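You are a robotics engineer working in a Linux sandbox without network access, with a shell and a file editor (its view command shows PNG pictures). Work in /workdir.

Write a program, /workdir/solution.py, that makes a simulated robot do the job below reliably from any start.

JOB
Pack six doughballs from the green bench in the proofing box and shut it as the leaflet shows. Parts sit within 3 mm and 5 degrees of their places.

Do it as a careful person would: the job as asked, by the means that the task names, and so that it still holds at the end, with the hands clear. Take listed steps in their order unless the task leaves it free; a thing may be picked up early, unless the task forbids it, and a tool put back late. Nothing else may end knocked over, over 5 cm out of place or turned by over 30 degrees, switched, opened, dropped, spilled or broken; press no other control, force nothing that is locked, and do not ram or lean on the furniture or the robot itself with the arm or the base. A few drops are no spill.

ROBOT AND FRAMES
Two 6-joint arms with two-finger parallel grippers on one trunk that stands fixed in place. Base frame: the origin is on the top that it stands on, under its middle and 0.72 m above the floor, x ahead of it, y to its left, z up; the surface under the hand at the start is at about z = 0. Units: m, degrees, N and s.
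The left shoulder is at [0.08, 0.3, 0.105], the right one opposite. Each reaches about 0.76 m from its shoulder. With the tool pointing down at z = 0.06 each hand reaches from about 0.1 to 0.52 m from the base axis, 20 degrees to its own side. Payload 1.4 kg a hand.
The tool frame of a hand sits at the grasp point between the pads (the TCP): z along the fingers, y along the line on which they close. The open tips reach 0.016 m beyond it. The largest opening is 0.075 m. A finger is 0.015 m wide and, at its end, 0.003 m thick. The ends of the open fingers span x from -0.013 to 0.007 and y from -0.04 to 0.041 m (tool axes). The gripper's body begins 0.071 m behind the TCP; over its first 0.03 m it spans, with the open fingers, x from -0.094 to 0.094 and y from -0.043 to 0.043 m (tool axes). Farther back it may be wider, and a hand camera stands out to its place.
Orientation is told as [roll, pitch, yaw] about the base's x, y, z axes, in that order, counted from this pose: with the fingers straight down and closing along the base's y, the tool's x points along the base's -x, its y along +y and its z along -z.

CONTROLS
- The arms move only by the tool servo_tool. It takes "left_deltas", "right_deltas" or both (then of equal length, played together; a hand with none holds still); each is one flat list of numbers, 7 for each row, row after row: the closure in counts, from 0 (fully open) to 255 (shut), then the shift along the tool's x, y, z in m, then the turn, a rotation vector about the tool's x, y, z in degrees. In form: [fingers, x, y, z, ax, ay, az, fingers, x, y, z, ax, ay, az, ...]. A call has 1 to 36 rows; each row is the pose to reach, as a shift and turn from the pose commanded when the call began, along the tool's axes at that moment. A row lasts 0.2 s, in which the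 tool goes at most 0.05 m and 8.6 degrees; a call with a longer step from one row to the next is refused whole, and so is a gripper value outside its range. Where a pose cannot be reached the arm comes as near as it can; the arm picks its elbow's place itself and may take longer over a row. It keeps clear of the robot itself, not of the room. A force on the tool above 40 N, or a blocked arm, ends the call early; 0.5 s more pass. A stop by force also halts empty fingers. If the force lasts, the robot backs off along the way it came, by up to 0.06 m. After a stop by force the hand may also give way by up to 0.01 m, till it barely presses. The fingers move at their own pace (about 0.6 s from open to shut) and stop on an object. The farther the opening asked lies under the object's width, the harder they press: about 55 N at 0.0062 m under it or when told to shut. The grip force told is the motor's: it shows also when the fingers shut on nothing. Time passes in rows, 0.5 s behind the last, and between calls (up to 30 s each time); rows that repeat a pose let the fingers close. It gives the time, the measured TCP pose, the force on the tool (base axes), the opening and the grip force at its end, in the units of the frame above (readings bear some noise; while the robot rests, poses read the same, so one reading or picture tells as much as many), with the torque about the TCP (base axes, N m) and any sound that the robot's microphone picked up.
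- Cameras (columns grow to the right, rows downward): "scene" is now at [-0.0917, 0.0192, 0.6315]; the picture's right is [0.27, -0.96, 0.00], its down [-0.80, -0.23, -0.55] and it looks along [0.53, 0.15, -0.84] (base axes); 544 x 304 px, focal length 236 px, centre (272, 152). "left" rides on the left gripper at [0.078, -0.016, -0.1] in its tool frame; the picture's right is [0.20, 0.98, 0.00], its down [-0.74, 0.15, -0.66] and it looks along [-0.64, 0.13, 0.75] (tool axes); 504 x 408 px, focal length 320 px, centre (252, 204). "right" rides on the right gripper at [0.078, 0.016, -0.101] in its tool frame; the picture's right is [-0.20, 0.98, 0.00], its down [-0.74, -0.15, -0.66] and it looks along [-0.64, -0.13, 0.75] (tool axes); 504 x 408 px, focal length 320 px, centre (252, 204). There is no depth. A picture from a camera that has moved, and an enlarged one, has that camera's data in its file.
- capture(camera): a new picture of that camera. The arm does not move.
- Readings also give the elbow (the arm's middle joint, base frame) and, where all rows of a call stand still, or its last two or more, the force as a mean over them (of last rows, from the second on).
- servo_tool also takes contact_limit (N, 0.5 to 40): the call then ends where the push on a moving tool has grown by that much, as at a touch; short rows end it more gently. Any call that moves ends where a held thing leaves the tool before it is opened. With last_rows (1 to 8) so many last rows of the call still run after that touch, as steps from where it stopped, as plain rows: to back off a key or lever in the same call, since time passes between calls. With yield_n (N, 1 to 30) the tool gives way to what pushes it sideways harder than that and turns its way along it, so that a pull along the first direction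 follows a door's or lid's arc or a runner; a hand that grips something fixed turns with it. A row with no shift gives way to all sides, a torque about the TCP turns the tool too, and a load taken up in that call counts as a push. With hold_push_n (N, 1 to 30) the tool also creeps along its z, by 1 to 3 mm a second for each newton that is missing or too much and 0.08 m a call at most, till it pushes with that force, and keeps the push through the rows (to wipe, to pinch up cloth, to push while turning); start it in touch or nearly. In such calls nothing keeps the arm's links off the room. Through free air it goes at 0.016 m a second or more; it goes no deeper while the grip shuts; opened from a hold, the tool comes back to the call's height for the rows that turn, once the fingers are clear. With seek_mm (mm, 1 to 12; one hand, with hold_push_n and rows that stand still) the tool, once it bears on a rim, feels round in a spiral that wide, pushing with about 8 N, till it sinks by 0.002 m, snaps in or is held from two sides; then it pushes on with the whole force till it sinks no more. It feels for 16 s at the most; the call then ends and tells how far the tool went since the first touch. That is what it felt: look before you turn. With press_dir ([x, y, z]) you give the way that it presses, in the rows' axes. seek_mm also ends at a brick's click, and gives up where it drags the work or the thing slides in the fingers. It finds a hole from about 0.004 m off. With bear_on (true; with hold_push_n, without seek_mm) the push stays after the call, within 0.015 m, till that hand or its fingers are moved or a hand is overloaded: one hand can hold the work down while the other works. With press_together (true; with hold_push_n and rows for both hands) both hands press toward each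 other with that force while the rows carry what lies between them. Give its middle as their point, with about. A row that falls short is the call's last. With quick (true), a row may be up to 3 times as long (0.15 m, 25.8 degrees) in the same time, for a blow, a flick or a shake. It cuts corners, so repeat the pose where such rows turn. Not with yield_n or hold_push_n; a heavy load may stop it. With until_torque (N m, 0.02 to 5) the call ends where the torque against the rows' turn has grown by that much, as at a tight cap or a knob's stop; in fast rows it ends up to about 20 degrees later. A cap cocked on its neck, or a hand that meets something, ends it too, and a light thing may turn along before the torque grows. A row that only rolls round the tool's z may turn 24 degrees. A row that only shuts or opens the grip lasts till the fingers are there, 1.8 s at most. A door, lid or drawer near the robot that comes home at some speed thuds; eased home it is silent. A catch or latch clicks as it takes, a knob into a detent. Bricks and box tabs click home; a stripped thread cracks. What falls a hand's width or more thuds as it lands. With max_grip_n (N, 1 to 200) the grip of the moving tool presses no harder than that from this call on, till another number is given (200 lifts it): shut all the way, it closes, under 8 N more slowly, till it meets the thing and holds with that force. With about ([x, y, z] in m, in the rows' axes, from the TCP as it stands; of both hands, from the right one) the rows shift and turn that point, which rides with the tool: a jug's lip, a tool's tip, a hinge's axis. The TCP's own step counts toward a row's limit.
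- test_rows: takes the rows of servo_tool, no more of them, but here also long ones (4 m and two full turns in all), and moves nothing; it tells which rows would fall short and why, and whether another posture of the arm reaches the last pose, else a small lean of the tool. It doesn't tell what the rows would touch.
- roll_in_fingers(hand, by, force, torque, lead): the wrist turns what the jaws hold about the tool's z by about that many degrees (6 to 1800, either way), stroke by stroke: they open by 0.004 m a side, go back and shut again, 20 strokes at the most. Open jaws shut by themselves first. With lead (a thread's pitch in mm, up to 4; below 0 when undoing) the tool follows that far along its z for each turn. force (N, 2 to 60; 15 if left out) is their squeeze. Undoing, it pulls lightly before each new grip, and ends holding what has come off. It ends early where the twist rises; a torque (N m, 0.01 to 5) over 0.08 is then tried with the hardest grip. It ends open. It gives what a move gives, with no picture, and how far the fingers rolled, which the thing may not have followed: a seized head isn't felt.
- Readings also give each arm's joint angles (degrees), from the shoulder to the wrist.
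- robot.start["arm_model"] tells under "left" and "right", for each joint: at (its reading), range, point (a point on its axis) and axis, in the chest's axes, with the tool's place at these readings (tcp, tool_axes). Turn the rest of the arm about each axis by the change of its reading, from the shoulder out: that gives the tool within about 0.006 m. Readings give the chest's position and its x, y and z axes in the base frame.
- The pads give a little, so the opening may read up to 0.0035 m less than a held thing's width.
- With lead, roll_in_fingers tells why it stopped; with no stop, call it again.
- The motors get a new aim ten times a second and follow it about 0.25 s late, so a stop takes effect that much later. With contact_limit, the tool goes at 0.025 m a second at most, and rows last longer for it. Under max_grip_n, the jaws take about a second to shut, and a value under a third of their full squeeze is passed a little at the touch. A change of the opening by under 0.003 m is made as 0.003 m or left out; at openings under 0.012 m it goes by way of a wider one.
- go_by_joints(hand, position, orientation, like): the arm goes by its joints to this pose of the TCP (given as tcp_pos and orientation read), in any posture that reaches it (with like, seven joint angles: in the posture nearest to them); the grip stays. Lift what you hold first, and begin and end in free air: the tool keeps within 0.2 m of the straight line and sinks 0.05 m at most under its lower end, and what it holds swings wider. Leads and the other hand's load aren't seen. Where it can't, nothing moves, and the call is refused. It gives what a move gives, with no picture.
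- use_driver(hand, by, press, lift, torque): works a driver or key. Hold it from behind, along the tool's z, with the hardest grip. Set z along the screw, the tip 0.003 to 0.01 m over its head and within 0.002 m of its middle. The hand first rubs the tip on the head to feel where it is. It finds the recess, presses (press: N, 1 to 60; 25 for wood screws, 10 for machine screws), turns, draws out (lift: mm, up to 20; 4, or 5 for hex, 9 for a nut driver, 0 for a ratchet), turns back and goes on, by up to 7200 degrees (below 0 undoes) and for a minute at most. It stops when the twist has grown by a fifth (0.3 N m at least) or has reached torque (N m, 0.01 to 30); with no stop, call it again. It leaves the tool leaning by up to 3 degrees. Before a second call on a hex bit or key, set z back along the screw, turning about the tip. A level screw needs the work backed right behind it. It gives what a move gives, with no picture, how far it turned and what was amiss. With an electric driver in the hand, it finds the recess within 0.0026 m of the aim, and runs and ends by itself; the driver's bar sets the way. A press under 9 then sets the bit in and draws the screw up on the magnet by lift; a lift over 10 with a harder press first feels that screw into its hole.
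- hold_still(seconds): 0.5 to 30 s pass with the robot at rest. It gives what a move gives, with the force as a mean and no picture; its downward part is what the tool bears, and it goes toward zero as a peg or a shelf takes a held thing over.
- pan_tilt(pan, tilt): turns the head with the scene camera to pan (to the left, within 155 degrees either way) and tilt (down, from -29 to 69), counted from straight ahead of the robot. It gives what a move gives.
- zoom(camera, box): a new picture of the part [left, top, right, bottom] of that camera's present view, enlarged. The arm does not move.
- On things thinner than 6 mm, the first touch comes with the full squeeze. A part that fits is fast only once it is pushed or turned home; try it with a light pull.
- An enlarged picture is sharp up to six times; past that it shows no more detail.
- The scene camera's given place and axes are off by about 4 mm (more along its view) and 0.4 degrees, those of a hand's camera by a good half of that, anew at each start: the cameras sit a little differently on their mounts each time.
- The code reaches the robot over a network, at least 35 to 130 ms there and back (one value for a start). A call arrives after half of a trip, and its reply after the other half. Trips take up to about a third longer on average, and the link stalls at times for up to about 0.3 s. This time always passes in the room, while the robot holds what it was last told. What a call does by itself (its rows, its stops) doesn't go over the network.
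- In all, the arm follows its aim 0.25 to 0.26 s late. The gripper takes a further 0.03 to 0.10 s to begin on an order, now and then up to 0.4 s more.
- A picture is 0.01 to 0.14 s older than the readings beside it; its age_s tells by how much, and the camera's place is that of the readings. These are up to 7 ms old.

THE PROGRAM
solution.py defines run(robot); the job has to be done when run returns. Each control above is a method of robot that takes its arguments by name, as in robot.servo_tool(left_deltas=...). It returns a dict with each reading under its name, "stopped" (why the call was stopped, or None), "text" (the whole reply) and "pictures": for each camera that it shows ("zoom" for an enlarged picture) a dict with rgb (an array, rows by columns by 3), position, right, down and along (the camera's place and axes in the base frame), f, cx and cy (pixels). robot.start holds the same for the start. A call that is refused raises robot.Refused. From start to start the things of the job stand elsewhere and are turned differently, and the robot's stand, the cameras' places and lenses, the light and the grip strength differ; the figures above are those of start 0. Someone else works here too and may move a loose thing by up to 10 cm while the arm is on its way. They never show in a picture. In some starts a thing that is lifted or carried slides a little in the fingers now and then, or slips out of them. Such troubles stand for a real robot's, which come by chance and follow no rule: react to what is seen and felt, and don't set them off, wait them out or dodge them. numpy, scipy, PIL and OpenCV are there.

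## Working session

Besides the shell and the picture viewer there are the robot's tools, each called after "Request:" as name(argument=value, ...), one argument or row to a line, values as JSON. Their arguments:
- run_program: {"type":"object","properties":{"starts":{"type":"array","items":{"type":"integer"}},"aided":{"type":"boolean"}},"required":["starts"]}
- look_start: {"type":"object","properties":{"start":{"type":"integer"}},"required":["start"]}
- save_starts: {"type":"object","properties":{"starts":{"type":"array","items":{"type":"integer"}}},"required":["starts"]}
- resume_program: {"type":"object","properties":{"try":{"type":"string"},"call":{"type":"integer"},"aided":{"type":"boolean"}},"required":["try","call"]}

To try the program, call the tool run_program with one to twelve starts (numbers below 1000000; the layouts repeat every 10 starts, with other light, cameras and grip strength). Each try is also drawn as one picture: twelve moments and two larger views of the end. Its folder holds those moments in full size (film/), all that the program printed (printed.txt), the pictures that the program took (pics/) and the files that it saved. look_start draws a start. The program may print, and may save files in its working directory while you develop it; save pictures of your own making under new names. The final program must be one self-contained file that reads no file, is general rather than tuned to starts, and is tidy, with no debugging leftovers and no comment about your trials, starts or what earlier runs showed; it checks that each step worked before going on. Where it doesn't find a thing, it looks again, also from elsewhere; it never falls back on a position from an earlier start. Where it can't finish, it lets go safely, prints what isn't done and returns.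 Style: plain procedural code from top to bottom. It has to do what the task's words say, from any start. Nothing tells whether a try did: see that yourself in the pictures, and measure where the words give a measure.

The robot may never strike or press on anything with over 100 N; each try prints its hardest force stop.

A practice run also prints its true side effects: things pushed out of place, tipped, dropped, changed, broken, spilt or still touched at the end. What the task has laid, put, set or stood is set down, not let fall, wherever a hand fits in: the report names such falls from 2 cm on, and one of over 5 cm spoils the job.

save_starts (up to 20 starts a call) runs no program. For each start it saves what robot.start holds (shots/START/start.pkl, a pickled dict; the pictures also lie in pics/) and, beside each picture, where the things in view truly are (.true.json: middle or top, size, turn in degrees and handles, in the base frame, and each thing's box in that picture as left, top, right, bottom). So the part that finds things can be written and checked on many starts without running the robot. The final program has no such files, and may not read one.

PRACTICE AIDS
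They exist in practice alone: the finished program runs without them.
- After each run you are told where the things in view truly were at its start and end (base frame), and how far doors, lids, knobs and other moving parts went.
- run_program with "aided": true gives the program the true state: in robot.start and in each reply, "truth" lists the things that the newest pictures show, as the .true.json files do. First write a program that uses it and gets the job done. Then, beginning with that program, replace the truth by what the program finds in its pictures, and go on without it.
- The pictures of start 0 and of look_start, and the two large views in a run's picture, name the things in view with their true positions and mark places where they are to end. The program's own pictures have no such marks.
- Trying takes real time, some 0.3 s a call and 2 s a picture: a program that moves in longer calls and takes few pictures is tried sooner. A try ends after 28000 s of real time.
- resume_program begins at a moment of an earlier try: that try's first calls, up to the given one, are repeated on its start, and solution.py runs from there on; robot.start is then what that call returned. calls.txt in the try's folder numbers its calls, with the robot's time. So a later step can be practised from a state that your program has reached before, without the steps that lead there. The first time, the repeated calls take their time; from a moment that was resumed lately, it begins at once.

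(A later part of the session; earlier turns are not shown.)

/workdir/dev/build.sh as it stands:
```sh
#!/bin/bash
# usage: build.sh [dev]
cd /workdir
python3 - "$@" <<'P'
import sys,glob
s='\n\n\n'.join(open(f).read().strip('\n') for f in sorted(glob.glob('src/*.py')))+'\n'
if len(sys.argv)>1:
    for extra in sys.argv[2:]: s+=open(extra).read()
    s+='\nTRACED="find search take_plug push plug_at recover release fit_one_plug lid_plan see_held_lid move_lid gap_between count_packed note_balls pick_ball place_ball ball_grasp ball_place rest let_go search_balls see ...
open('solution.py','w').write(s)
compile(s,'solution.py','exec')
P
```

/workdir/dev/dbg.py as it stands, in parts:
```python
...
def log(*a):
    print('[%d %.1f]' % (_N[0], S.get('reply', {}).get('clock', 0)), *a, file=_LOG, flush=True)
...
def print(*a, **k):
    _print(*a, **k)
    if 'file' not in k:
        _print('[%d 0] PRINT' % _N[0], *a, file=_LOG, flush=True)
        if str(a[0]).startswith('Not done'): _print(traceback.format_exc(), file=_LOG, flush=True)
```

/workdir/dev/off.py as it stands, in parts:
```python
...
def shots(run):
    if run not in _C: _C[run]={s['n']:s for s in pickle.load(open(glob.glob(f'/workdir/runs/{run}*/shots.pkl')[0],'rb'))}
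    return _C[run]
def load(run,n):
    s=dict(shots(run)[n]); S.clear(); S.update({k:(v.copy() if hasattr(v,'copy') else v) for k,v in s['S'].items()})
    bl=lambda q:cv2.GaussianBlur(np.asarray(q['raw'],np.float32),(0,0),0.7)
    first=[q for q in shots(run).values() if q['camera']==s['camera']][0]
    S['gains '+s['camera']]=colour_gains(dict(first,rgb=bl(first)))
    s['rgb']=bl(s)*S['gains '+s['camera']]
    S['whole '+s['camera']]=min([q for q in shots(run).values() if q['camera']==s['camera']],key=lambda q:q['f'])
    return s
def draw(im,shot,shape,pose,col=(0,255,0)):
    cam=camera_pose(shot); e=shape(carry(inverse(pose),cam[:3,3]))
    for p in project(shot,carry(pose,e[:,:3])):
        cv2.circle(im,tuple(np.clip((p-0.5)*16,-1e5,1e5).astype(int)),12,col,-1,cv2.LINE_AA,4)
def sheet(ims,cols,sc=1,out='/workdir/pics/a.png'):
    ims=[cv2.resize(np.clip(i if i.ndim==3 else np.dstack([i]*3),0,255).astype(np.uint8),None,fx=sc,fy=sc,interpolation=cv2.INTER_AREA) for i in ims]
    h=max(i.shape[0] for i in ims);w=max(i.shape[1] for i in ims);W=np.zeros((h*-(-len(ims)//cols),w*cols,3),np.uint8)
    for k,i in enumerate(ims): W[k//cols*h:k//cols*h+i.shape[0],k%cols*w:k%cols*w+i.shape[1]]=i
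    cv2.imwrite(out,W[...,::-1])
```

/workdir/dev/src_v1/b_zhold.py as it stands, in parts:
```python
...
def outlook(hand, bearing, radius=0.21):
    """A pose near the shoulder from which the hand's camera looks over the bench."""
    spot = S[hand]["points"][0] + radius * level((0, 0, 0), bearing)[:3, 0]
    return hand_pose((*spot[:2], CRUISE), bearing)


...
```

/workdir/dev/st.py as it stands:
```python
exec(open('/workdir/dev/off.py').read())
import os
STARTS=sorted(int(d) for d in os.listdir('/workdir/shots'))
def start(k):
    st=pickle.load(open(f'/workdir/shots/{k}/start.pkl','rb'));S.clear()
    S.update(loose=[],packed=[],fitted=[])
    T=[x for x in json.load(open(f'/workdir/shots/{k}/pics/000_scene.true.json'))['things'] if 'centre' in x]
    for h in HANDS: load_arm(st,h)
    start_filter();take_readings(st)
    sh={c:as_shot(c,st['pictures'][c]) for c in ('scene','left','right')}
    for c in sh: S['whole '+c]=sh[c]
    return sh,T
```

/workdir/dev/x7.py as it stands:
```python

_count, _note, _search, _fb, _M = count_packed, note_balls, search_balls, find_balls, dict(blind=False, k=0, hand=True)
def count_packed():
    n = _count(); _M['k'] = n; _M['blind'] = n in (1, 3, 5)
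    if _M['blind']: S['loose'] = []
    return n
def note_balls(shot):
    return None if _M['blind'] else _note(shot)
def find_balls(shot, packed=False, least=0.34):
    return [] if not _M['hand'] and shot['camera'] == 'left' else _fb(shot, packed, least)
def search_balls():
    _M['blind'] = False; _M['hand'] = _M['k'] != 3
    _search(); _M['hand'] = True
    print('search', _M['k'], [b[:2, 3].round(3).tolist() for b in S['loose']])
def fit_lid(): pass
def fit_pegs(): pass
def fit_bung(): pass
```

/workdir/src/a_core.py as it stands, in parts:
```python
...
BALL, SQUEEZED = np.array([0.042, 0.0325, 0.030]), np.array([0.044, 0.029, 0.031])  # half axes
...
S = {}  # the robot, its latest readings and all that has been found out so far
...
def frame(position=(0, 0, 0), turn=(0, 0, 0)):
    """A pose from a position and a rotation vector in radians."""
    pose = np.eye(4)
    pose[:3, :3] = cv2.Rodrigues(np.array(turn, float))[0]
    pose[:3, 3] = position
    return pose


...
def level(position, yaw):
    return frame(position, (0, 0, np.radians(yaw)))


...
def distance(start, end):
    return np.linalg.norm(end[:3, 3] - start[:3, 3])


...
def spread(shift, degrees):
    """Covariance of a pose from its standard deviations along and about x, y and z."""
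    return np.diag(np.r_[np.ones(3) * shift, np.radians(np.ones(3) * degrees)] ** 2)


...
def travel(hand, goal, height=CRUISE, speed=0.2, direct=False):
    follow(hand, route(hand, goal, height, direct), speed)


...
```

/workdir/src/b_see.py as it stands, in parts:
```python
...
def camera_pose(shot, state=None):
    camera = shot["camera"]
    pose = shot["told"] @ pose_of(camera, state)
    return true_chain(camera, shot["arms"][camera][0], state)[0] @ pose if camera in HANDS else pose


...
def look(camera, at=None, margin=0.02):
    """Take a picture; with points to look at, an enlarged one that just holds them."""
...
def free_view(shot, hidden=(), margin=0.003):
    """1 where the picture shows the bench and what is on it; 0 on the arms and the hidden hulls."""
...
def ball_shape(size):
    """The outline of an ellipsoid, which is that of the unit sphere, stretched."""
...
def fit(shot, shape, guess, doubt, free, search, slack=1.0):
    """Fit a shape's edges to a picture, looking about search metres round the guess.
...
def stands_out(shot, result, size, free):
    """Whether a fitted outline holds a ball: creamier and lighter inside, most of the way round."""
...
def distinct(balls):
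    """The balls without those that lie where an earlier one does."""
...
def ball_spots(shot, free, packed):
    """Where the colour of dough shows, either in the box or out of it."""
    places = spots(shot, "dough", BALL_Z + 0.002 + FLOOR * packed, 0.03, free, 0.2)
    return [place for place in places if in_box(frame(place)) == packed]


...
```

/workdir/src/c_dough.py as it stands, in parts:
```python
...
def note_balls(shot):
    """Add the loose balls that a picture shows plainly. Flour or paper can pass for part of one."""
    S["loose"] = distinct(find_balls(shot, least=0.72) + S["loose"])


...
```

```bash
cd /workdir && cat > dev/t70.py <<'E'
exec(open('/workdir/dev/off.py').read())
ims=[]
for run in ('051_start4533','051_start4422','051_start1041'):
  for n,s in shots(run).items():
    if n<64 or s['camera']!='scene': continue
    s=load(run,n); free=free_view(s)
    im=s['rgb'].copy(); im[free<0.5]*=0.6
    for place in ball_spots(s,free,False):
        slack = max(0.8, 0.0017 * s["f"] / distance(camera_pose(s), frame(place)))
        doubt = spread([0.015, 0.015, 0.004], [2, 2, 40])
        fits = [fit(s, ball_shape(BALL), level(place, yaw), doubt, free, 0.012, slack) for yaw in (0, 45, 90, 135)]
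        r=max(fits,key=lambda r:r['count'])
        if r['count']>15: print(run,n,round(s['f']),np.round(place,3),r['count'],round(r['share'],2),stands_out(s,r,BALL,free)); draw(im,s,ball_shape(BALL),r['pose'])
    if s['f']>600 and len(ims)<4: ims.append(im)
sheet(ims,2)
E
python3 dev/t70.py
```

```text
051_start4533 64 657 [0.604 0.342 0.03 ] 18 0.38 False
051_start4533 64 657 [0.472 0.486 0.03 ] 16 0.27 False
051_start4533 64 657 [0.22  0.396 0.03 ] 30 1.0 True
051_start4533 78 204 [ 0.07  -0.462  0.03 ] 28 0.47 False
051_start4533 78 204 [0.55  0.846 0.03 ] 37 0.62 False
051_start4533 78 204 [ 0.214 -0.6    0.03 ] 18 0.3 False
051_start4533 78 204 [ 0.064 -0.534  0.03 ] 22 0.37 False
051_start4533 78 204 [ 0.172 -0.51   0.03 ] 22 0.37 False
051_start4533 78 204 [0.214 0.39  0.03 ] 32 1.0 True
051_start4533 78 204 [0.472 0.48  0.03 ] 32 0.53 False
051_start4533 78 204 [0.604 0.354 0.03 ] 28 0.47 False
051_start4533 78 204 [0.628 0.798 0.03 ] 44 0.73 False
051_start4533 79 1216 [0.214 0.39  0.03 ] 34 0.92 True
051_start4533 81 204 [ 0.07  -0.462  0.03 ] 31 0.52 False
051_start4533 81 204 [0.55  0.846 0.03 ] 36 0.6 False
051_start4533 81 204 [0.208 0.39  0.03 ] 35 1.0 True
051_start4533 81 204 [ 0.208 -0.6    0.03 ] 26 0.43 False
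051_start4533 81 204 [ 0.064 -0.534  0.03 ] 20 0.33 False
051_start4533 81 204 [ 0.172 -0.51   0.03 ] 25 0.42 False
051_start4533 81 204 [ 0.124 -0.594  0.03 ] 18 0.3 False
051_start4533 81 204 [0.472 0.48  0.03 ] 36 0.6 False
051_start4533 81 204 [0.628 0.456 0.03 ] 32 0.53 False
051_start4533 81 204 [0.61  0.564 0.03 ] 37 0.62 False
051_start4533 82 1216 [0.214 0.396 0.03 ] 37 0.86 True
051_start4533 84 204 [ 0.07  -0.462  0.03 ] 29 0.48 False
051_start4533 84 204 [ 0.208 -0.6    0.03 ] 23 0.38 False
051_start4533 84 204 [ 0.064 -0.534  0.03 ] 24 0.4 False
051_start4533 84 204 [0.598 0.36  0.03 ] 27 0.45 False
051_start4533 84 204 [ 0.118 -0.546  0.03 ] 16 0.27 False
051_start4533 86 204 [ 0.064 -0.456  0.03 ] 25 0.42 False
051_start4533 86 204 [ 0.214 -0.6    0.03 ] 23 0.38 False
051_start4533 86 204 [ 0.064 -0.534  0.03 ] 22 0.37 False
051_start4533 86 204 [ 0.172 -0.51   0.03 ] 22 0.37 False
051_start4533 88 204 [ 0.07  -0.462  0.03 ] 26 0.43 False
051_start4533 88 204 [ 0.214 -0.6    0.03 ] 22 0.37 False
051_start4533 88 204 [ 0.064 -0.534  0.03 ] 20 0.33 False
051_start4533 88 204 [ 0.172 -0.51   0.03 ] 23 0.38 False
051_start4533 88 204 [0.646 0.678 0.03 ] 35 0.58 False
051_start4533 88 204 [0.628 0.798 0.03 ] 40 0.67 False
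051_start4533 90 657 [0.22  0.396 0.03 ] 30 0.97 True
051_start4422 66 644 [0.43  0.486 0.03 ] 21 0.35 False
051_start4422 66 644 [0.214 0.39  0.03 ] 31 0.94 True
051_start4422 66 644 [0.556 0.54  0.03 ] 18 0.49 False
051_start4422 66 644 [0.556 0.372 0.03 ] 18 0.3 False
051_start4422 66 644 [0.574 0.426 0.03 ] 22 0.55 False
051_start4422 66 644 [0.328 0.456 0.03 ] 24 0.49 False
051_start4422 80 248 [0.436 0.486 0.03 ] 26 0.43 False
051_start4422 80 248 [0.214 0.39  0.03 ] 35 1.0 True
051_start4422 80 248 [ 0.16  -0.534  0.03 ] 18 0.45 False
051_start4422 80 248 [ 0.076 -0.462  0.03 ] 22 0.49 False
051_start4422 80 248 [0.586 0.426 0.03 ] 37 0.62 False
051_start4422 80 248 [0.634 0.75  0.03 ] 34 0.57 False
051_start4422 80 248 [0.556 0.378 0.03 ] 30 0.5 False
051_start4422 80 248 [0.61  0.846 0.03 ] 23 0.38 False
051_start4422 80 248 [0.586 0.792 0.03 ] 40 0.67 False
051_start4422 80 248 [0.628 0.582 0.03 ] 24 0.4 False
051_start4422 81 1467 [0.214 0.396 0.03 ] 36 0.9 True
051_start4422 83 248 [0.43  0.486 0.03 ] 26 0.43 False
051_start4422 83 248 [0.202 0.384 0.03 ] 41 1.0 True
051_start4422 83 248 [ 0.076 -0.462  0.03 ] 21 0.48 False
051_start4422 83 248 [ 0.16  -0.534  0.03 ] 18 0.41 False
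051_start4422 83 248 [0.634 0.582 0.03 ] 29 0.48 False
051_start4422 83 248 [0.532 0.678 0.03 ] 37 0.62 False
051_start4422 83 248 [0.544 0.846 0.03 ] 26 0.43 False
051_start4422 83 248 [0.55  0.372 0.03 ] 32 0.53 False
051_start4422 83 248 [0.61  0.846 0.03 ] 24 0.4 False
051_start4422 83 248 [0.58  0.438 0.03 ] 39 0.65 False
051_start4422 83 248 [0.556 0.54  0.03 ] 25 0.42 False
051_start4422 84 1451 [0.214 0.396 0.03 ] 43 0.91 True
051_start4422 86 248 [ 0.076 -0.456  0.03 ] 24 0.53 False
051_start4422 86 248 [ 0.16  -0.534  0.03 ] 16 0.41 False
051_start4422 86 248 [0.556 0.372 0.03 ] 25 0.42 False
051_start4422 86 248 [0.58  0.426 0.03 ] 34 0.63 False
051_start4422 86 248 [ 0.442 -0.462  0.03 ] 30 0.52 False
051_start4422 86 248 [0.22  0.396 0.03 ] 24 1.0 True
051_start4422 87 1467 [0.214 0.39  0.03 ] 29 0.97 True
051_start4422 89 248 [ 0.166 -0.534  0.03 ] 19 0.41 False
051_start4422 89 248 [ 0.076 -0.462  0.03 ] 20 0.47 False
051_start4422 89 248 [ 0.418 -0.462  0.03 ] 30 0.54 False
051_start4422 89 248 [0.22  0.396 0.03 ] 20 1.0 True
051_start4422 89 248 [ 0.154 -0.48   0.03 ] 19 0.39 False
051_start4422 91 248 [0.634 0.75  0.03 ] 34 0.57 False
051_start4422 91 248 [ 0.16  -0.534  0.03 ] 16 0.37 False
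051_start4422 91 248 [ 0.076 -0.456  0.03 ] 25 0.56 False
051_start4422 91 248 [ 0.418 -0.468  0.03 ] 36 0.61 False
051_start4422 91 248 [ 0.148 -0.48   0.03 ] 16 0.35 False
051_start4422 91 248 [0.22  0.396 0.03 ] 22 1.0 True
051_start4422 91 248 [ 0.508 -0.486  0.03 ] 16 0.73 False
051_start4422 92 1450 [0.22  0.396 0.03 ] 27 1.0 True
051_start4422 94 644 [0.43  0.486 0.03 ] 18 0.3 False
051_start4422 94 644 [0.214 0.39  0.03 ] 31 0.94 True
051_start4422 94 644 [0.55  0.534 0.03 ] 17 0.38 False
051_start4422 94 644 [0.556 0.372 0.03 ] 20 0.33 False
051_start4422 94 644 [0.58  0.426 0.03 ] 24 0.62 False
051_start4422 94 644 [0.328 0.456 0.03 ] 26 0.59 False
051_start1041 72 647 [ 0.304 -0.036  0.03 ] 17 0.28 False
051_start1041 72 647 [ 0.472 -0.03   0.03 ] 16 0.27 False
051_start1041 72 647 [0.604 0.186 0.03 ] 19 0.32 False
051_start1041 72 647 [0.532 0.294 0.03 ] 17 1.0 False
051_start1041 79 647 [0.478 0.486 0.03 ] 21 0.35 False
051_start1041 79 647 [0.598 0.36  0.03 ] 18 0.38 False
051_start1041 79 647 [0.286 0.354 0.03 ] 33 0.55 False
051_start1041 79 647 [ 0.304 -0.036  0.03 ] 17 0.28 False
051_start1041 79 647 [ 0.472 -0.03   0.03 ] 17 0.28 False
051_start1041 79 647 [0.352 0.486 0.03 ] 23 0.46 False
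051_start1041 79 647 [0.604 0.18  0.03 ] 19 0.32 False
051_start1041 79 647 [0.466 0.558 0.03 ] 21 0.53 False
051_start1041 80 199 [0.478 0.486 0.03 ] 24 0.4 False
051_start1041 80 199 [0.286 0.354 0.03 ] 44 0.73 False
051_start1041 80 199 [0.598 0.36  0.03 ] 36 0.6 False
051_start1041 80 199 [ 0.316 -0.27   0.03 ] 23 0.38 False
051_start1041 80 199 [ 0.466 -0.036  0.03 ] 24 0.4 False
051_start1041 80 199 [ 0.31  -0.042  0.03 ] 23 0.38 False
051_start1041 80 199 [-0.014  0.774  0.03 ] 38 0.63 False
051_start1041 80 199 [ 0.22 -0.6   0.03] 25 0.42 False
051_start1041 80 199 [0.346 0.474 0.03 ] 21 0.62 False
051_start1041 80 199 [ 0.016 -0.444  0.03 ] 24 0.55 True
051_start1041 80 199 [ 0.274 -0.156  0.03 ] 21 0.35 False
051_start1041 81 650 [0.478 0.486 0.03 ] 22 0.37 False
051_start1041 81 650 [0.598 0.36  0.03 ] 20 0.43 False
051_start1041 81 650 [0.286 0.354 0.03 ] 33 0.55 False
051_start1041 81 650 [ 0.472 -0.03   0.03 ] 19 0.32 False
051_start1041 81 650 [ 0.304 -0.036  0.03 ] 16 0.27 False
051_start1041 81 650 [0.346 0.48  0.03 ] 18 0.44 False
051_start1041 81 650 [0.604 0.18  0.03 ] 18 0.3 False
051_start1041 81 650 [0.466 0.558 0.03 ] 23 0.56 False
051_start1041 95 199 [0.478 0.486 0.03 ] 24 0.4 False
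051_start1041 95 199 [0.286 0.354 0.03 ] 45 0.75 False
051_start1041 95 199 [0.598 0.36  0.03 ] 37 0.62 False
051_start1041 95 199 [ 0.316 -0.27   0.03 ] 22 0.37 False
051_start1041 95 199 [0.472 0.57  0.03 ] 50 0.83 False
051_start1041 95 199 [0.49 0.72 0.03] 32 0.53 False
051_start1041 95 199 [ 0.466 -0.036  0.03 ] 24 0.4 False
051_start1041 95 199 [ 0.31  -0.042  0.03 ] 23 0.38 False
051_start1041 95 199 [-0.014  0.774  0.03 ] 30 0.5 False
051_start1041 95 199 [ 0.22 -0.6   0.03] 25 0.42 False
051_start1041 95 199 [ 0.274 -0.156  0.03 ] 22 0.37 False
051_start1041 96 1184 [ 0.07  -0.474  0.03 ] 18 0.36 False
051_start1041 96 1184 [ 0.016 -0.492  0.03 ] 16 0.41 False
051_start1041 98 199 [0.478 0.486 0.03 ] 29 0.48 False
051_start1041 98 199 [0.286 0.354 0.03 ] 47 0.78 True
051_start1041 98 199 [0.598 0.36  0.03 ] 39 0.65 False
051_start1041 98 199 [0.472 0.57  0.03 ] 32 0.53 False
051_start1041 98 199 [ 0.316 -0.27   0.03 ] 23 0.38 False
051_start1041 98 199 [ 0.466 -0.036  0.03 ] 24 0.4 False
051_start1041 98 199 [ 0.31  -0.042  0.03 ] 21 0.35 False
051_start1041 98 199 [0.484 0.714 0.03 ] 33 0.55 False
051_start1041 98 199 [ 0.22 -0.6   0.03] 25 0.42 False
051_start1041 98 199 [ 0.274 -0.156  0.03 ] 23 0.38 False
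051_start1041 98 199 [ 0.016 -0.444  0.03 ] 25 0.54 True
051_start1041 99 1184 [ 0.07  -0.474  0.03 ] 19 0.32 False
051_start1041 99 1184 [ 0.016 -0.492  0.03 ] 16 0.41 False
051_start1041 101 199 [0.286 0.354 0.03 ] 42 0.84 True
051_start1041 101 199 [0.598 0.36  0.03 ] 37 0.62 False
051_start1041 101 199 [ 0.316 -0.27   0.03 ] 23 0.38 False
051_start1041 101 199 [ 0.31  -0.042  0.03 ] 22 0.37 False
051_start1041 101 199 [ 0.466 -0.036  0.03 ] 24 0.4 False
051_start1041 101 199 [-0.02  0.78  0.03] 38 0.63 False
051_start1041 101 199 [ 0.22 -0.6   0.03] 29 0.48 False
051_start1041 101 199 [ 0.274 -0.156  0.03 ] 22 0.37 False
051_start1041 101 199 [ 0.016 -0.444  0.03 ] 27 0.6 True
051_start1041 101 199 [ 0.502 -0.15   0.03 ] 34 0.57 False
051_start1041 101 199 [ 0.406 -0.456  0.03 ] 27 0.77 False
051_start1041 102 1188 [0.286 0.354 0.03 ] 34 0.57 False
051_start1041 102 1188 [0.328 0.444 0.03 ] 16 0.64 False
051_start1041 103 1184 [ 0.01  -0.438  0.03 ] 16 0.41 False
051_start1041 103 1184 [ 0.064 -0.474  0.03 ] 20 0.33 False
051_start1041 105 199 [ 0.316 -0.27   0.03 ] 23 0.38 False
051_start1041 105 199 [ 0.31  -0.042  0.03 ] 22 0.37 False
051_start1041 105 199 [ 0.466 -0.036  0.03 ] 26 0.43 False
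051_start1041 105 199 [-0.014  0.774  0.03 ] 29 0.48 False
051_start1041 105 199 [ 0.22 -0.6   0.03] 25 0.42 False
051_start1041 105 199 [ 0.274 -0.156  0.03 ] 23 0.38 False
051_start1041 105 199 [ 0.016 -0.444  0.03 ] 26 0.55 True
051_start1041 105 199 [ 0.502 -0.15   0.03 ] 33 0.55 False
051_start1041 105 199 [ 0.412 -0.456  0.03 ] 27 0.75 False
051_start1041 106 1184 [ 0.07  -0.468  0.03 ] 18 0.33 False
051_start1041 108 199 [ 0.316 -0.27   0.03 ] 23 0.38 False
051_start1041 108 199 [ 0.466 -0.036  0.03 ] 24 0.4 False
051_start1041 108 199 [-0.014  0.774  0.03 ] 36 0.6 False
051_start1041 108 199 [ 0.31  -0.048  0.03 ] 21 0.35 False
051_start1041 108 199 [ 0.22 -0.6   0.03] 28 0.47 False
051_start1041 108 199 [ 0.274 -0.156  0.03 ] 22 0.37 False
051_start1041 108 199 [ 0.016 -0.444  0.03 ] 26 0.58 True
051_start1041 108 199 [ 0.502 -0.15   0.03 ] 35 0.58 False
051_start1041 108 199 [ 0.412 -0.456  0.03 ] 24 0.71 False
051_start1041 108 199 [ 0.508 -0.51   0.03 ] 27 0.75 True
051_start1041 108 199 [0.646 0.666 0.03 ] 23 0.38 False
051_start1041 109 1184 [ 0.07  -0.468  0.03 ] 18 0.32 False
051_start1041 110 1184 [ 0.412 -0.456  0.03 ] 21 0.35 False
051_start1041 110 1184 [ 0.502 -0.498  0.03 ] 22 0.56 True
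051_start1041 110 1184 [ 0.466 -0.45   0.03 ] 21 0.46 False
051_start1041 112 647 [0.478 0.486 0.03 ] 18 0.3 False
051_start1041 112 647 [0.598 0.36  0.03 ] 19 0.4 False
051_start1041 112 647 [0.286 0.354 0.03 ] 30 0.5 False
051_start1041 112 647 [ 0.304 -0.036  0.03 ] 17 0.28 False
051_start1041 112 647 [ 0.472 -0.03   0.03 ] 16 0.27 False
051_start1041 112 647 [0.352 0.486 0.03 ] 20 0.39 False
051_start1041 112 647 [0.604 0.18  0.03 ] 19 0.32 False
051_start1041 112 647 [0.466 0.558 0.03 ] 23 0.56 False
051_start1041 113 199 [0.478 0.486 0.03 ] 29 0.48 False
051_start1041 113 199 [0.286 0.354 0.03 ] 44 0.73 False
051_start1041 113 199 [0.598 0.36  0.03 ] 36 0.6 False
051_start1041 113 199 [ 0.316 -0.27   0.03 ] 24 0.4 False
051_start1041 113 199 [ 0.466 -0.036  0.03 ] 24 0.4 False
051_start1041 113 199 [ 0.31  -0.042  0.03 ] 22 0.37 False
051_start1041 113 199 [-0.014  0.774  0.03 ] 37 0.62 False
051_start1041 113 199 [0.352 0.48  0.03 ] 24 0.67 False
051_start1041 113 199 [ 0.22 -0.6   0.03] 24 0.4 False
051_start1041 113 199 [ 0.274 -0.156  0.03 ] 21 0.35 False
051_start1041 113 199 [ 0.016 -0.444  0.03 ] 21 0.53 True
051_start1041 114 650 [0.478 0.486 0.03 ] 20 0.33 False
051_start1041 114 650 [0.598 0.36  0.03 ] 20 0.42 False
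051_start1041 114 650 [0.286 0.354 0.03 ] 30 0.5 False
051_start1041 114 650 [ 0.472 -0.03   0.03 ] 17 0.28 False
051_start1041 114 650 [ 0.304 -0.036  0.03 ] 16 0.27 False
051_start1041 114 650 [0.352 0.486 0.03 ] 19 0.37 False
051_start1041 114 650 [0.604 0.18  0.03 ] 18 0.3 False
051_start1041 114 650 [0.466 0.558 0.03 ] 19 0.46 False
```

View /workdir/pics/a.png

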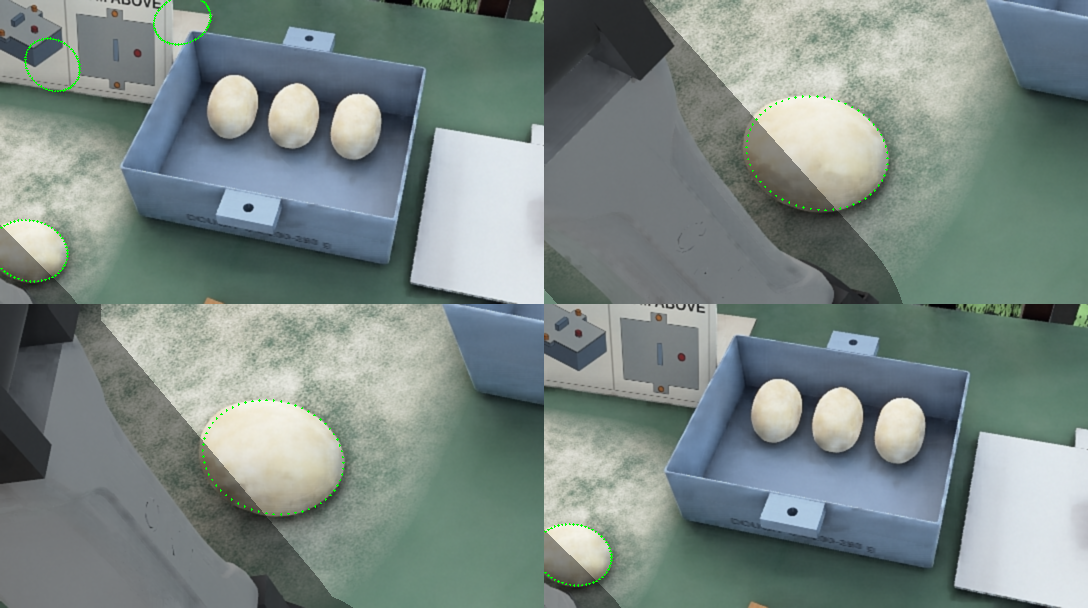

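```bash
cd /workdir && cat dev/t64.py; cat dev/t60.py | head -50; nproc
```

```text
exec(open('/workdir/dev/pic.py').read())
exec(open('/workdir/dev/st.py').read())
import re,os
from multiprocessing import Pool
cv2.setNumThreads(1)
GRID=np.array([(x,y) for x in (.209,.307) for y in (.398,.511,.624)])
_so=stands_out; LAST=[]
def stands_out(shot,result,size,free):
    ok=_so(shot,result,size,free)
    if ok: LAST.append((result['pose'],result['count']))
    return ok
def off(b): return np.linalg.norm(GRID-b[:2,3],axis=1).min()>0.06
def one(f):
    R=f.split('/')[-2]; txt=open(f).read(); fal=[]; true=[]
    if not os.path.exists(f.replace('log.txt','shots.pkl')) or '< place_ball None' not in txt: return fal,true
    for l in txt.split('\n'):
        if '< note_balls' in l:
            try: s=load(R,int(l[1:].split()[0]))
            except KeyError: continue
            for c in ((1,1,1),(1.04,1,0.97)):
                LAST.clear(); find_balls(dict(s,rgb=s['rgb']*np.float32(c)))
                fal+=[(n,R[4:],b[:2,3].round(2).tolist()) for b,n in LAST if off(b)]
                if c[0]==1: true+=[n for b,n in LAST if not off(b)]
    _C.clear(); return fal,true
def two(k):
    sh,T=start(k); search('box',sh['scene']); LAST.clear(); find_balls(sh['scene'])
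    return [(n,k,b[:2,3].round(2).tolist()) for b,n in LAST if off(b)],[n for b,n in LAST if not off(b)]
if __name__=='__main__':
    with Pool(8) as p:
        for out in (p.map(one,[f for f in sorted(glob.glob('/workdir/runs/0[2-9]*/log.txt')) if f>'/workdir/runs/028'],1),p.map(two,STARTS)):
            fal=sorted(sum((o[0] for o in out),[]),reverse=True); true=np.array(sum((o[1] for o in out),[]))
            print(len(fal),fal[:6]); print('true',len(true),(true>43).mean(),np.percentile(true,[10,25,50]))
exec(open('/workdir/dev/pic.py').read())
import re,os
from multiprocessing import Pool
cv2.setNumThreads(1)
GRID=np.array([(x,y) for x in (.209,.307) for y in (.398,.511,.624)])
CASTS=[(1,1,1),(.98,1,1.02),(1.03,1,1),(.98,1,.97)]
def one(f):
    R=f.split('/')[-2]; res=np.zeros((len(CASTS),3),int)
    txt=open(f).read()
    if not os.path.exists(f.replace('log.txt','shots.pkl')) or '< place_ball None' not in txt or '1119' in R: return R,res
    there=np.ones(6,bool); last=None; inpick=False
    for l in txt.split('\n'):
        m=re.search(r'> ball_grasp \(([-0-9.]+) ([-0-9.]+)',l)
        if m: last=np.array(m.groups(),float)
        if '> pick_ball' in l: inpick=True
        if '< pick_ball' in l: inpick=False
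        if '< pick_ball None' in l: there[np.linalg.norm(GRID-last,axis=1).argmin()]=False
        if '< note_balls' in l:
            s=load(R,int(l[1:].split()[0]))
            for i,c in enumerate(CASTS):
                B=find_balls(dict(s,rgb=s['rgb']*np.float32(c)))
                res[i,2]+=sum(np.linalg.norm(GRID[there]-b[:2,3],axis=1).min(initial=1)>0.03 for b in B)
                if inpick: res[i,0]+=1; res[i,1]+=not any(np.linalg.norm(b[:2,3]-last)<0.03 for b in B)
    _C.clear(); return R,res
if __name__=='__main__':
    with Pool(8) as p: out=p.map(one,[f for f in sorted(glob.glob('/workdir/runs/0[2-9]*/log.txt')) if f>'/workdir/runs/028'],1)
    print('hovers, missed, false per cast',sum(r for _,r in out).tolist(),[(R[4:],r[:,1].tolist(),r[:,2].tolist()) for R,r in out if r[:,1:].any()][:10])
2
```

```bash
cd /workdir && sed -e "s/LAST.append((result\['pose'\],result\['count'\]))/LAST.append((result['pose'],round(result['count']*result['share'])))/; s/(true>43).mean()/(true>30).mean()/; s/Pool(8)/Pool(2)/" dev/t64.py > dev/t71.py && time python3 dev/t71.py
```

```text
7 [(26, 'start4422', [0.63, 0.66]), (17, 'start4422', [0.63, 0.65]), (15, 'start4422', [0.45, 0.56]), (14, 'start1041', [0.35, 0.44]), (12, 'start4422', [0.62, 0.58]), (12, 'start4422', [0.61, 0.57])]
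true 947 0.8996832101372756 [30.6 38.  47. ]
44 [(38, 11, [0.64, 0.84]), (37, 1151, [0.66, 0.85]), (32, 1155, [0.54, 0.87]), (31, 1119, [0.55, 0.87]), (30, 1035, [0.43, -0.44]), (29, 1120, [0.55, 0.87])]
true 754 0.7453580901856764 [21. 30. 45.]
real	2m51.558s
user	5m5.649s
sys	0m4.637s
```

```bash
cd /workdir && python3 - <<'E'
p='src/c_dough.py'; s=open(p).read()
s=s.replace('''    S["loose"] = distinct(find_balls(shot, least=0.72) + S["loose"])
''','''    least = 0.5 if shot["camera"] == "scene" else 0.72
    S["loose"] = distinct(find_balls(shot, least=least) + S["loose"])
''')
open(p,'w').write(s)
E
grep -n "note_balls" src/*.py; dev/build.sh dev dev/x7.py
```

```text
src/c_dough.py:3:def note_balls(shot):
src/c_dough.py:24:                note_balls(look(camera, ball[None, :3, 3], 0.08))
src/c_dough.py:99:        note_balls(shot)
src/c_dough.py:186:            note_balls(look("left"))
```

Request:
run_program(
  starts=[4533,4422,1041],
)

```text
start 4533: the program ran to its end; ended at 214 s after 140 calls; force stops 0; side effects: none; picture: runs/052_start4533/film.png
truly, at the start (base frame, m): doughball middle [0.209, 0.512, 0.028]; proofing box top [0.404, 0.157, 0.004], turned -91.0 degrees; doughball middle [0.209, 0.624, 0.028]; doughball middle [0.307, 0.624, 0.028]; doughball middle [0.307, 0.51, 0.027]; doughball middle [0.307, 0.398, 0.028]; proofing box middle [0.404, 0.157, 0.045], turned -91.0 degrees; proofing box lid middle [0.375, -0.169, 0.019], turned -91.0 degrees; vent bung middle [0.146, 0.035, 0.029], turned 170.0 degrees; locking peg middle [0.169, 0.163, 0.027], turned 170.0 degrees; locking peg middle [0.158, 0.099, 0.027], turned 170.0 degrees; proofing leaflet middle [0.56, 0.536, 0.133], turned -89.0 degrees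; red towel middle [0.299, -0.548, 0.022], its own corners [[0.256, -0.653, 0.026], [0.387, -0.613, 0.003], [0.309, -0.586, 0.06], [0.2, -0.44, 0.003]], 19% lying open; peg block middle [0.158, 0.099, 0.013], turned 170.0 degrees
truly, at the end (base frame, m): doughball middle [0.458, 0.076, 0.032]; doughball middle [0.461, 0.156, 0.033]; doughball middle [0.458, 0.238, 0.032]; doughball middle [0.352, 0.078, 0.032]; doughball middle [0.351, 0.161, 0.032]; proofing box middle [0.404, 0.157, 0.045], turned -91.0 degrees; proofing box lid middle [0.375, -0.169, 0.019], turned -91.0 degrees; vent bung middle [0.146, 0.035, 0.029], turned 170.0 degrees; locking peg middle [0.169, 0.163, 0.027], turned 170.0 degrees; locking peg middle [0.158, 0.099, 0.027], turned 170.0 degrees; red towel middle [0.299, -0.548, 0.022], its own corners [[0.256, -0.653, 0.026], [0.387, -0.613, 0.003], [0.309, -0.586, 0.06], [0.2, -0.44, 0.003]], 19% lying open; proofing leaflet middle [0.56, 0.536, 0.133], turned -89.0 degrees; peg block middle [0.158, 0.099, 0.013], turned 170.0 degrees; fire grate middle [0.243, 0.852, 0.018], turned 0.0 degrees
search 1 [[0.206, 0.51]]
search 3 [[0.208, 0.394]]
search 5 []
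Not done: packing the doughballs, shutting the lid, fitting the pegs, fitting the bung (only 5 doughballs show in the box).

start 4422: the program ran to its end; ended at 240 s after 160 calls; force stops 0; side effects: none; picture: runs/052_start4422/film.png
truly, at the start (base frame, m): doughball middle [0.209, 0.512, 0.028]; proofing box top [0.387, 0.156, 0.004], turned -90.0 degrees; doughball middle [0.307, 0.624, 0.028]; doughball middle [0.307, 0.398, 0.028]; doughball middle [0.209, 0.399, 0.028]; doughball middle [0.209, 0.624, 0.028]; proofing box middle [0.387, 0.156, 0.045], turned -90.0 degrees; proofing box lid middle [0.377, -0.205, 0.019], turned -77.0 degrees; vent bung middle [0.167, 0.099, 0.029], turned -174.0 degrees; locking peg middle [0.153, 0.228, 0.027], turned -174.0 degrees; locking peg middle [0.16, 0.163, 0.027], turned -174.0 degrees; proofing leaflet middle [0.522, 0.538, 0.133], turned -91.0 degrees; red towel middle [0.299, -0.548, 0.022], its own corners [[0.256, -0.653, 0.026], [0.387, -0.613, 0.003], [0.309, -0.586, 0.06], [0.2, -0.44, 0.003]], 19% lying open; peg block middle [0.16, 0.163, 0.013], turned -174.0 degrees
truly, at the end (base frame, m): doughball middle [0.437, 0.079, 0.032]; doughball middle [0.436, 0.16, 0.033]; doughball middle [0.433, 0.24, 0.032]; doughball middle [0.334, 0.077, 0.032]; doughball middle [0.33, 0.159, 0.032]; proofing box middle [0.382, 0.158, 0.045], turned -89.0 degrees; proofing box lid middle [0.377, -0.205, 0.019], turned -77.0 degrees; vent bung middle [0.167, 0.099, 0.029], turned -174.0 degrees; locking peg middle [0.153, 0.228, 0.027], turned -174.0 degrees; locking peg middle [0.16, 0.163, 0.027], turned -174.0 degrees; red towel middle [0.299, -0.548, 0.022], its own corners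 [[0.256, -0.653, 0.026], [0.387, -0.613, 0.003], [0.309, -0.586, 0.06], [0.2, -0.44, 0.003]], 19% lying open; peg block middle [0.16, 0.163, 0.013], turned -174.0 degrees; proofing leaflet middle [0.522, 0.538, 0.133], turned -91.0 degrees; fire grate middle [0.243, 0.852, 0.018], turned 0.0 degrees
search 1 [[0.205, 0.511]]
search 3 [[0.208, 0.393]]
search 5 []
Not done: packing the doughballs, shutting the lid, fitting the pegs, fitting the bung (only 5 doughballs show in the box).

start 1041: the program ran to its end; ended at 156 s after 123 calls; force stops 0; side effects: none; picture: runs/052_start1041/film.png
truly, at the start (base frame, m): proofing box top [0.4, 0.17, 0.004], turned -90.0 degrees; doughball middle [0.307, 0.51, 0.027]; doughball middle [0.209, 0.512, 0.028]; doughball middle [0.307, 0.624, 0.028]; doughball middle [0.307, 0.398, 0.028]; doughball middle [0.209, 0.624, 0.028]; proofing box middle [0.4, 0.17, 0.045], turned -90.0 degrees; proofing box lid middle [0.405, -0.155, 0.019], turned -88.0 degrees; vent bung middle [0.161, 0.056, 0.029], turned 178.0 degrees; locking peg middle [0.165, 0.186, 0.027], turned 178.0 degrees; locking peg middle [0.163, 0.121, 0.027], turned 178.0 degrees; proofing leaflet middle [0.564, 0.54, 0.133], turned -90.0 degrees; red towel middle [0.299, -0.548, 0.022], its own corners [[0.256, -0.653, 0.026], [0.387, -0.613, 0.003], [0.309, -0.586, 0.06], [0.2, -0.44, 0.003]], 19% lying open; peg block middle [0.163, 0.121, 0.013], turned 178.0 degrees; filler stopper middle [0.475, -0.535, -0.158], turned 180.0 degrees; basil pot middle [0.575, -0.54, -0.122], turned -90.0 degrees
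truly, at the end (base frame, m): doughball middle [0.451, 0.092, 0.033]; proofing box top [0.4, 0.17, 0.004], turned -90.0 degrees; doughball middle [0.454, 0.169, 0.032]; doughball middle [0.456, 0.245, 0.032]; proofing box middle [0.4, 0.17, 0.045], turned -90.0 degrees; proofing box lid middle [0.405, -0.155, 0.019], turned -88.0 degrees; vent bung middle [0.161, 0.056, 0.029], turned 178.0 degrees; locking peg middle [0.165, 0.186, 0.027], turned 178.0 degrees; locking peg middle [0.163, 0.121, 0.027], turned 178.0 degrees; doughball middle [0.307, 0.51, 0.027]; red towel middle [0.299, -0.548, 0.022], its own corners [[0.256, -0.653, 0.026], [0.387, -0.613, 0.003], [0.309, -0.586, 0.06], [0.2, -0.44, 0.003]], 19% lying open; peg block middle [0.163, 0.121, 0.013], turned 178.0 degrees; proofing leaflet middle [0.564, 0.54, 0.133], turned -90.0 degrees; filler stopper middle [0.475, -0.535, -0.158], turned 180.0 degrees; basil pot middle [0.575, -0.54, -0.122], turned -90.0 degrees; fire grate middle [0.243, 0.852, 0.018], turned 0.0 degrees
search 1 [[0.304, 0.394]]
search 3 []
Not done: packing the doughballs, shutting the lid, fitting the pegs, fitting the bung (only 3 doughballs show in the box).
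```

```bash
cd /workdir && grep -n "search_balls" runs/052_start4533/log.txt runs/052_start4422/log.txt; cat > dev/t72.py <<'E'
exec(open('/workdir/dev/off.py').read())
import re
ims=[]
for run in ('052_start4533','052_start4422'):
  ns=[int(l[1:].split()[0]) for l in open(f'/workdir/runs/{run}/log.txt') if 'search_balls' in l][-2:]
  k=0
  for n,s in shots(run).items():
    if not ns[0]-1<=n<=ns[1] or s['camera']!='left': continue
    s=load(run,n); free=free_view(s)
    im=s['rgb'].copy(); im[free<0.5]*=0.6
    for place in ball_spots(s,free,False):
        slack = max(0.8, 0.0017 * s["f"] / distance(camera_pose(s), frame(place)))
        doubt = spread([0.015, 0.015, 0.004], [2, 2, 40])
        fits = [fit(s, ball_shape(BALL), level(place, yaw), doubt, free, 0.012, slack) for yaw in (0, 45, 90, 135)]
        r=max(fits,key=lambda r:r['count'])
        if r['count']>15 and abs(place[1]-0.62)<0.05: print(run,n,round(s['f']),np.round(place,3),r['count'],round(r['share'],2),stands_out(s,r,BALL,free)); draw(im,s,ball_shape(BALL),r['pose'])
    k+=1
    if k<=3: ims.append(im)
sheet(ims,3,0.8)
E
python3 dev/t72.py
```

```text
runs/052_start4533/log.txt:69:[29 37.8] > search_balls
runs/052_start4533/log.txt:76:[33 39.9] < search_balls None (cpu 0.5)
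runs/052_start4533/log.txt:164:[68 98.0] > search_balls
runs/052_start4533/log.txt:175:[82 117.4] < search_balls None (cpu 0.8)
runs/052_start4533/log.txt:263:[117 177.3] > search_balls
runs/052_start4533/log.txt:276:[138 208.4] < search_balls None (cpu 2.0)
runs/052_start4422/log.txt:107:[51 62.2] > search_balls
runs/052_start4422/log.txt:116:[56 64.5] < search_balls None (cpu 0.6)
runs/052_start4422/log.txt:202:[89 123.2] > search_balls
runs/052_start4422/log.txt:213:[103 143.2] < search_balls None (cpu 0.8)
runs/052_start4422/log.txt:299:[136 201.7] > search_balls
runs/052_start4422/log.txt:314:[158 234.7] < search_balls None (cpu 2.2)
052_start4533 119 320 [0.19  0.618 0.03 ] 27 0.6 False
052_start4422 136 320 [0.43  0.576 0.03 ] 17 0.85 True
052_start4422 138 320 [0.202 0.642 0.03 ] 28 0.85 True
052_start4422 139 806 [0.202 0.636 0.03 ] 30 0.91 True
```

View /workdir/pics/a.png

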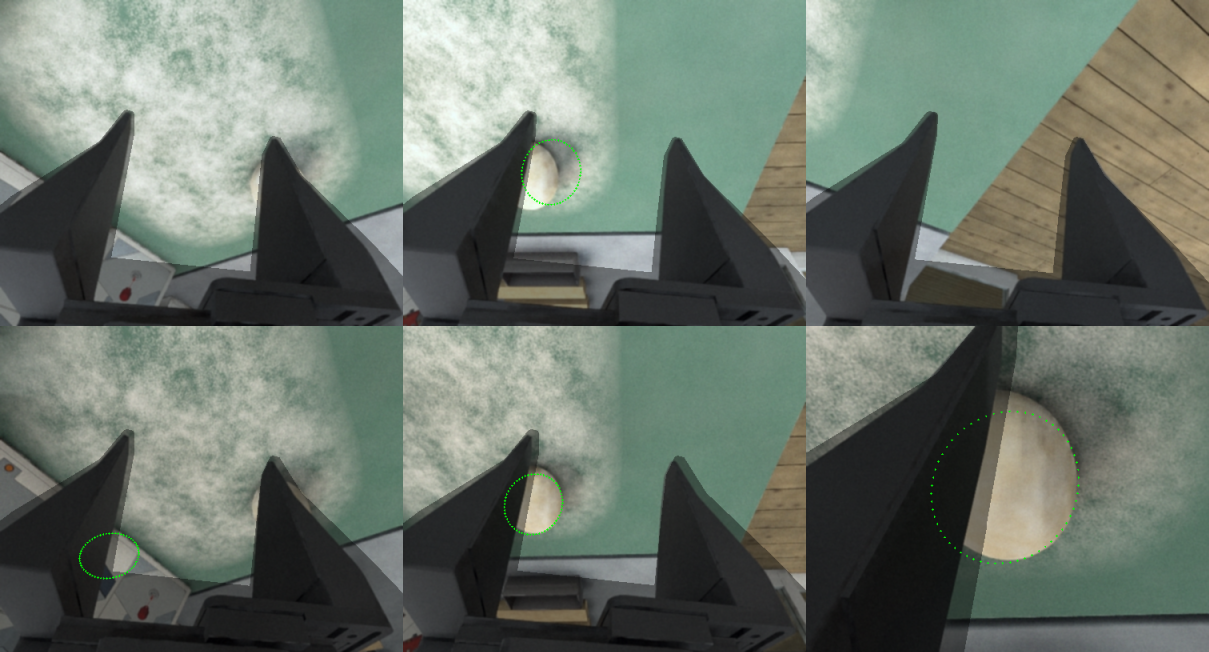

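```bash
cd /workdir && python3 - <<'E'
p='src/c_dough.py'; s=open(p).read()
a=s.index('def search_balls():'); b=s.index('def count_packed():')
s=s[:a]+'''def search_balls():
    """Swing the left hand over the bench till its camera, or else the head's, shows a ball.

    The steps are so small that each spot comes to lie between the fingers once.
    """
    views = [("left", bearing) for bearing in (*range(60, 120, 15), *range(30, -60, -15))]
    for camera, bearing in views + [("scene", bearing) for bearing in (-50, 20, 110)]:
        travel("left", outlook("left", bearing))
        for ball in find_balls(look(camera)):
            note_balls(look(camera, ball[None, :3, 3], 0.08))
        if S["loose"]:
            return


'''+s[b:]
open(p,'w').write(s)
E
grep -n "def outlook" -A8 src/a_core.py; sed -i 's/_M\[.hand.\] = _M\[.k.\] != 3/_M["hand"] = True/; s/n in (1, 3, 5)/n in (1, 2, 3, 4, 5)/' dev/x7.py; dev/build.sh dev dev/x7.py
```

```text
(no output)
```

Request:
run_program(
  starts=[4533,4422,1041],
)

```text
start 4533: the program ran to its end; ended at 238 s after 199 calls; force stops 0; side effects: none; picture: runs/053_start4533/film.png
truly, at the start (base frame, m): doughball middle [0.209, 0.512, 0.028]; proofing box top [0.404, 0.157, 0.004], turned -91.0 degrees; doughball middle [0.209, 0.624, 0.028]; doughball middle [0.307, 0.624, 0.028]; doughball middle [0.307, 0.51, 0.027]; doughball middle [0.307, 0.398, 0.028]; proofing box middle [0.404, 0.157, 0.045], turned -91.0 degrees; proofing box lid middle [0.375, -0.169, 0.019], turned -91.0 degrees; vent bung middle [0.146, 0.035, 0.029], turned 170.0 degrees; locking peg middle [0.169, 0.163, 0.027], turned 170.0 degrees; locking peg middle [0.158, 0.099, 0.027], turned 170.0 degrees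; proofing leaflet middle [0.56, 0.536, 0.133], turned -89.0 degrees; red towel middle [0.299, -0.548, 0.022], its own corners [[0.256, -0.653, 0.026], [0.387, -0.613, 0.003], [0.309, -0.586, 0.06], [0.2, -0.44, 0.003]], 19% lying open; peg block middle [0.158, 0.099, 0.013], turned 170.0 degrees
truly, at the end (base frame, m): doughball middle [0.459, 0.076, 0.032]; doughball middle [0.46, 0.156, 0.032]; doughball middle [0.434, 0.237, 0.032]; doughball middle [0.352, 0.08, 0.032]; doughball middle [0.35, 0.16, 0.032]; proofing box middle [0.404, 0.157, 0.045], turned -91.0 degrees; proofing box lid middle [0.375, -0.169, 0.019], turned -91.0 degrees; vent bung middle [0.146, 0.035, 0.029], turned 170.0 degrees; locking peg middle [0.169, 0.163, 0.027], turned 170.0 degrees; locking peg middle [0.158, 0.099, 0.027], turned 170.0 degrees; red towel middle [0.299, -0.548, 0.022], its own corners [[0.256, -0.653, 0.026], [0.387, -0.613, 0.003], [0.309, -0.586, 0.06], [0.2, -0.44, 0.003]], 19% lying open; proofing leaflet middle [0.56, 0.536, 0.133], turned -89.0 degrees; peg block middle [0.158, 0.099, 0.013], turned 170.0 degrees; fire grate middle [0.243, 0.852, 0.018], turned 0.0 degrees
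search 1 [[0.208, 0.51], [0.207, 0.62]]
search 2 [[0.206, 0.62]]
search 3 [[0.208, 0.394]]
search 4 [[0.305, 0.508]]
search 5 []
Not done: packing the doughballs, shutting the lid, fitting the pegs, fitting the bung (only 5 doughballs show in the box).

start 4422: the program ran to its end; ended at 249 s after 200 calls; force stops 0; side effects: none; picture: runs/053_start4422/film.png
truly, at the start (base frame, m): doughball middle [0.209, 0.512, 0.028]; proofing box top [0.387, 0.156, 0.004], turned -90.0 degrees; doughball middle [0.307, 0.624, 0.028]; doughball middle [0.307, 0.398, 0.028]; doughball middle [0.209, 0.399, 0.028]; doughball middle [0.209, 0.624, 0.028]; proofing box middle [0.387, 0.156, 0.045], turned -90.0 degrees; proofing box lid middle [0.377, -0.205, 0.019], turned -77.0 degrees; vent bung middle [0.167, 0.099, 0.029], turned -174.0 degrees; locking peg middle [0.153, 0.228, 0.027], turned -174.0 degrees; locking peg middle [0.16, 0.163, 0.027], turned -174.0 degrees; proofing leaflet middle [0.522, 0.538, 0.133], turned -91.0 degrees; red towel middle [0.299, -0.548, 0.022], its own corners [[0.256, -0.653, 0.026], [0.387, -0.613, 0.003], [0.309, -0.586, 0.06], [0.2, -0.44, 0.003]], 19% lying open; peg block middle [0.16, 0.163, 0.013], turned -174.0 degrees
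truly, at the end (base frame, m): doughball middle [0.443, 0.078, 0.032]; doughball middle [0.442, 0.158, 0.032]; doughball middle [0.414, 0.236, 0.032]; doughball middle [0.335, 0.076, 0.032]; doughball middle [0.335, 0.158, 0.032]; proofing box middle [0.387, 0.156, 0.045], turned -90.0 degrees; proofing box lid middle [0.377, -0.205, 0.019], turned -77.0 degrees; vent bung middle [0.167, 0.099, 0.029], turned -174.0 degrees; locking peg middle [0.153, 0.228, 0.027], turned -174.0 degrees; locking peg middle [0.16, 0.163, 0.027], turned -174.0 degrees; red towel middle [0.299, -0.548, 0.022], its own corners [[0.256, -0.653, 0.026], [0.387, -0.613, 0.003], [0.309, -0.586, 0.06], [0.2, -0.44, 0.003]], 19% lying open; peg block middle [0.16, 0.163, 0.013], turned -174.0 degrees; proofing leaflet middle [0.522, 0.538, 0.133], turned -91.0 degrees; fire grate middle [0.243, 0.852, 0.018], turned 0.0 degrees
search 1 [[0.208, 0.509], [0.207, 0.619]]
search 2 [[0.207, 0.619]]
search 3 [[0.304, 0.508]]
search 4 [[0.206, 0.394]]
search 5 []
Not done: packing the doughballs, shutting the lid, fitting the pegs, fitting the bung (only 5 doughballs show in the box).

start 1041: the program ran to its end; ended at 181 s after 162 calls; force stops 0; side effects: none; picture: runs/053_start1041/film.png
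truly, at the start (base frame, m): proofing box top [0.4, 0.17, 0.004], turned -90.0 degrees; doughball middle [0.307, 0.51, 0.027]; doughball middle [0.209, 0.512, 0.028]; doughball middle [0.307, 0.624, 0.028]; doughball middle [0.307, 0.398, 0.028]; doughball middle [0.209, 0.624, 0.028]; proofing box middle [0.4, 0.17, 0.045], turned -90.0 degrees; proofing box lid middle [0.405, -0.155, 0.019], turned -88.0 degrees; vent bung middle [0.161, 0.056, 0.029], turned 178.0 degrees; locking peg middle [0.165, 0.186, 0.027], turned 178.0 degrees; locking peg middle [0.163, 0.121, 0.027], turned 178.0 degrees; proofing leaflet middle [0.564, 0.54, 0.133], turned -90.0 degrees; red towel middle [0.299, -0.548, 0.022], its own corners [[0.256, -0.653, 0.026], [0.387, -0.613, 0.003], [0.309, -0.586, 0.06], [0.2, -0.44, 0.003]], 19% lying open; peg block middle [0.163, 0.121, 0.013], turned 178.0 degrees; filler stopper middle [0.475, -0.535, -0.158], turned 180.0 degrees; basil pot middle [0.575, -0.54, -0.122], turned -90.0 degrees
truly, at the end (base frame, m): doughball middle [0.455, 0.097, 0.032]; proofing box top [0.4, 0.17, 0.004], turned -90.0 degrees; doughball middle [0.456, 0.177, 0.033]; doughball middle [0.452, 0.248, 0.032]; doughball middle [0.345, 0.092, 0.032]; doughball middle [0.209, 0.399, 0.028]; proofing box middle [0.4, 0.17, 0.045], turned -90.0 degrees; proofing box lid middle [0.405, -0.155, 0.019], turned -88.0 degrees; vent bung middle [0.161, 0.056, 0.029], turned 178.0 degrees; locking peg middle [0.165, 0.186, 0.027], turned 178.0 degrees; locking peg middle [0.163, 0.121, 0.027], turned 178.0 degrees; red towel middle [0.299, -0.548, 0.022], its own corners [[0.256, -0.653, 0.026], [0.387, -0.613, 0.003], [0.309, -0.586, 0.06], [0.2, -0.44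, 0.003]], 19% lying open; peg block middle [0.163, 0.121, 0.013], turned 178.0 degrees; proofing leaflet middle [0.564, 0.54, 0.133], turned -90.0 degrees; filler stopper middle [0.475, -0.535, -0.158], turned 180.0 degrees; basil pot middle [0.575, -0.54, -0.122], turned -90.0 degrees
search 1 [[0.208, 0.504], [0.207, 0.615]]
search 2 [[0.208, 0.615]]
search 3 [[0.303, 0.503]]
search 4 []
Not done: packing the doughballs, shutting the lid, fitting the pegs, fitting the bung (only 4 doughballs show in the box).
```

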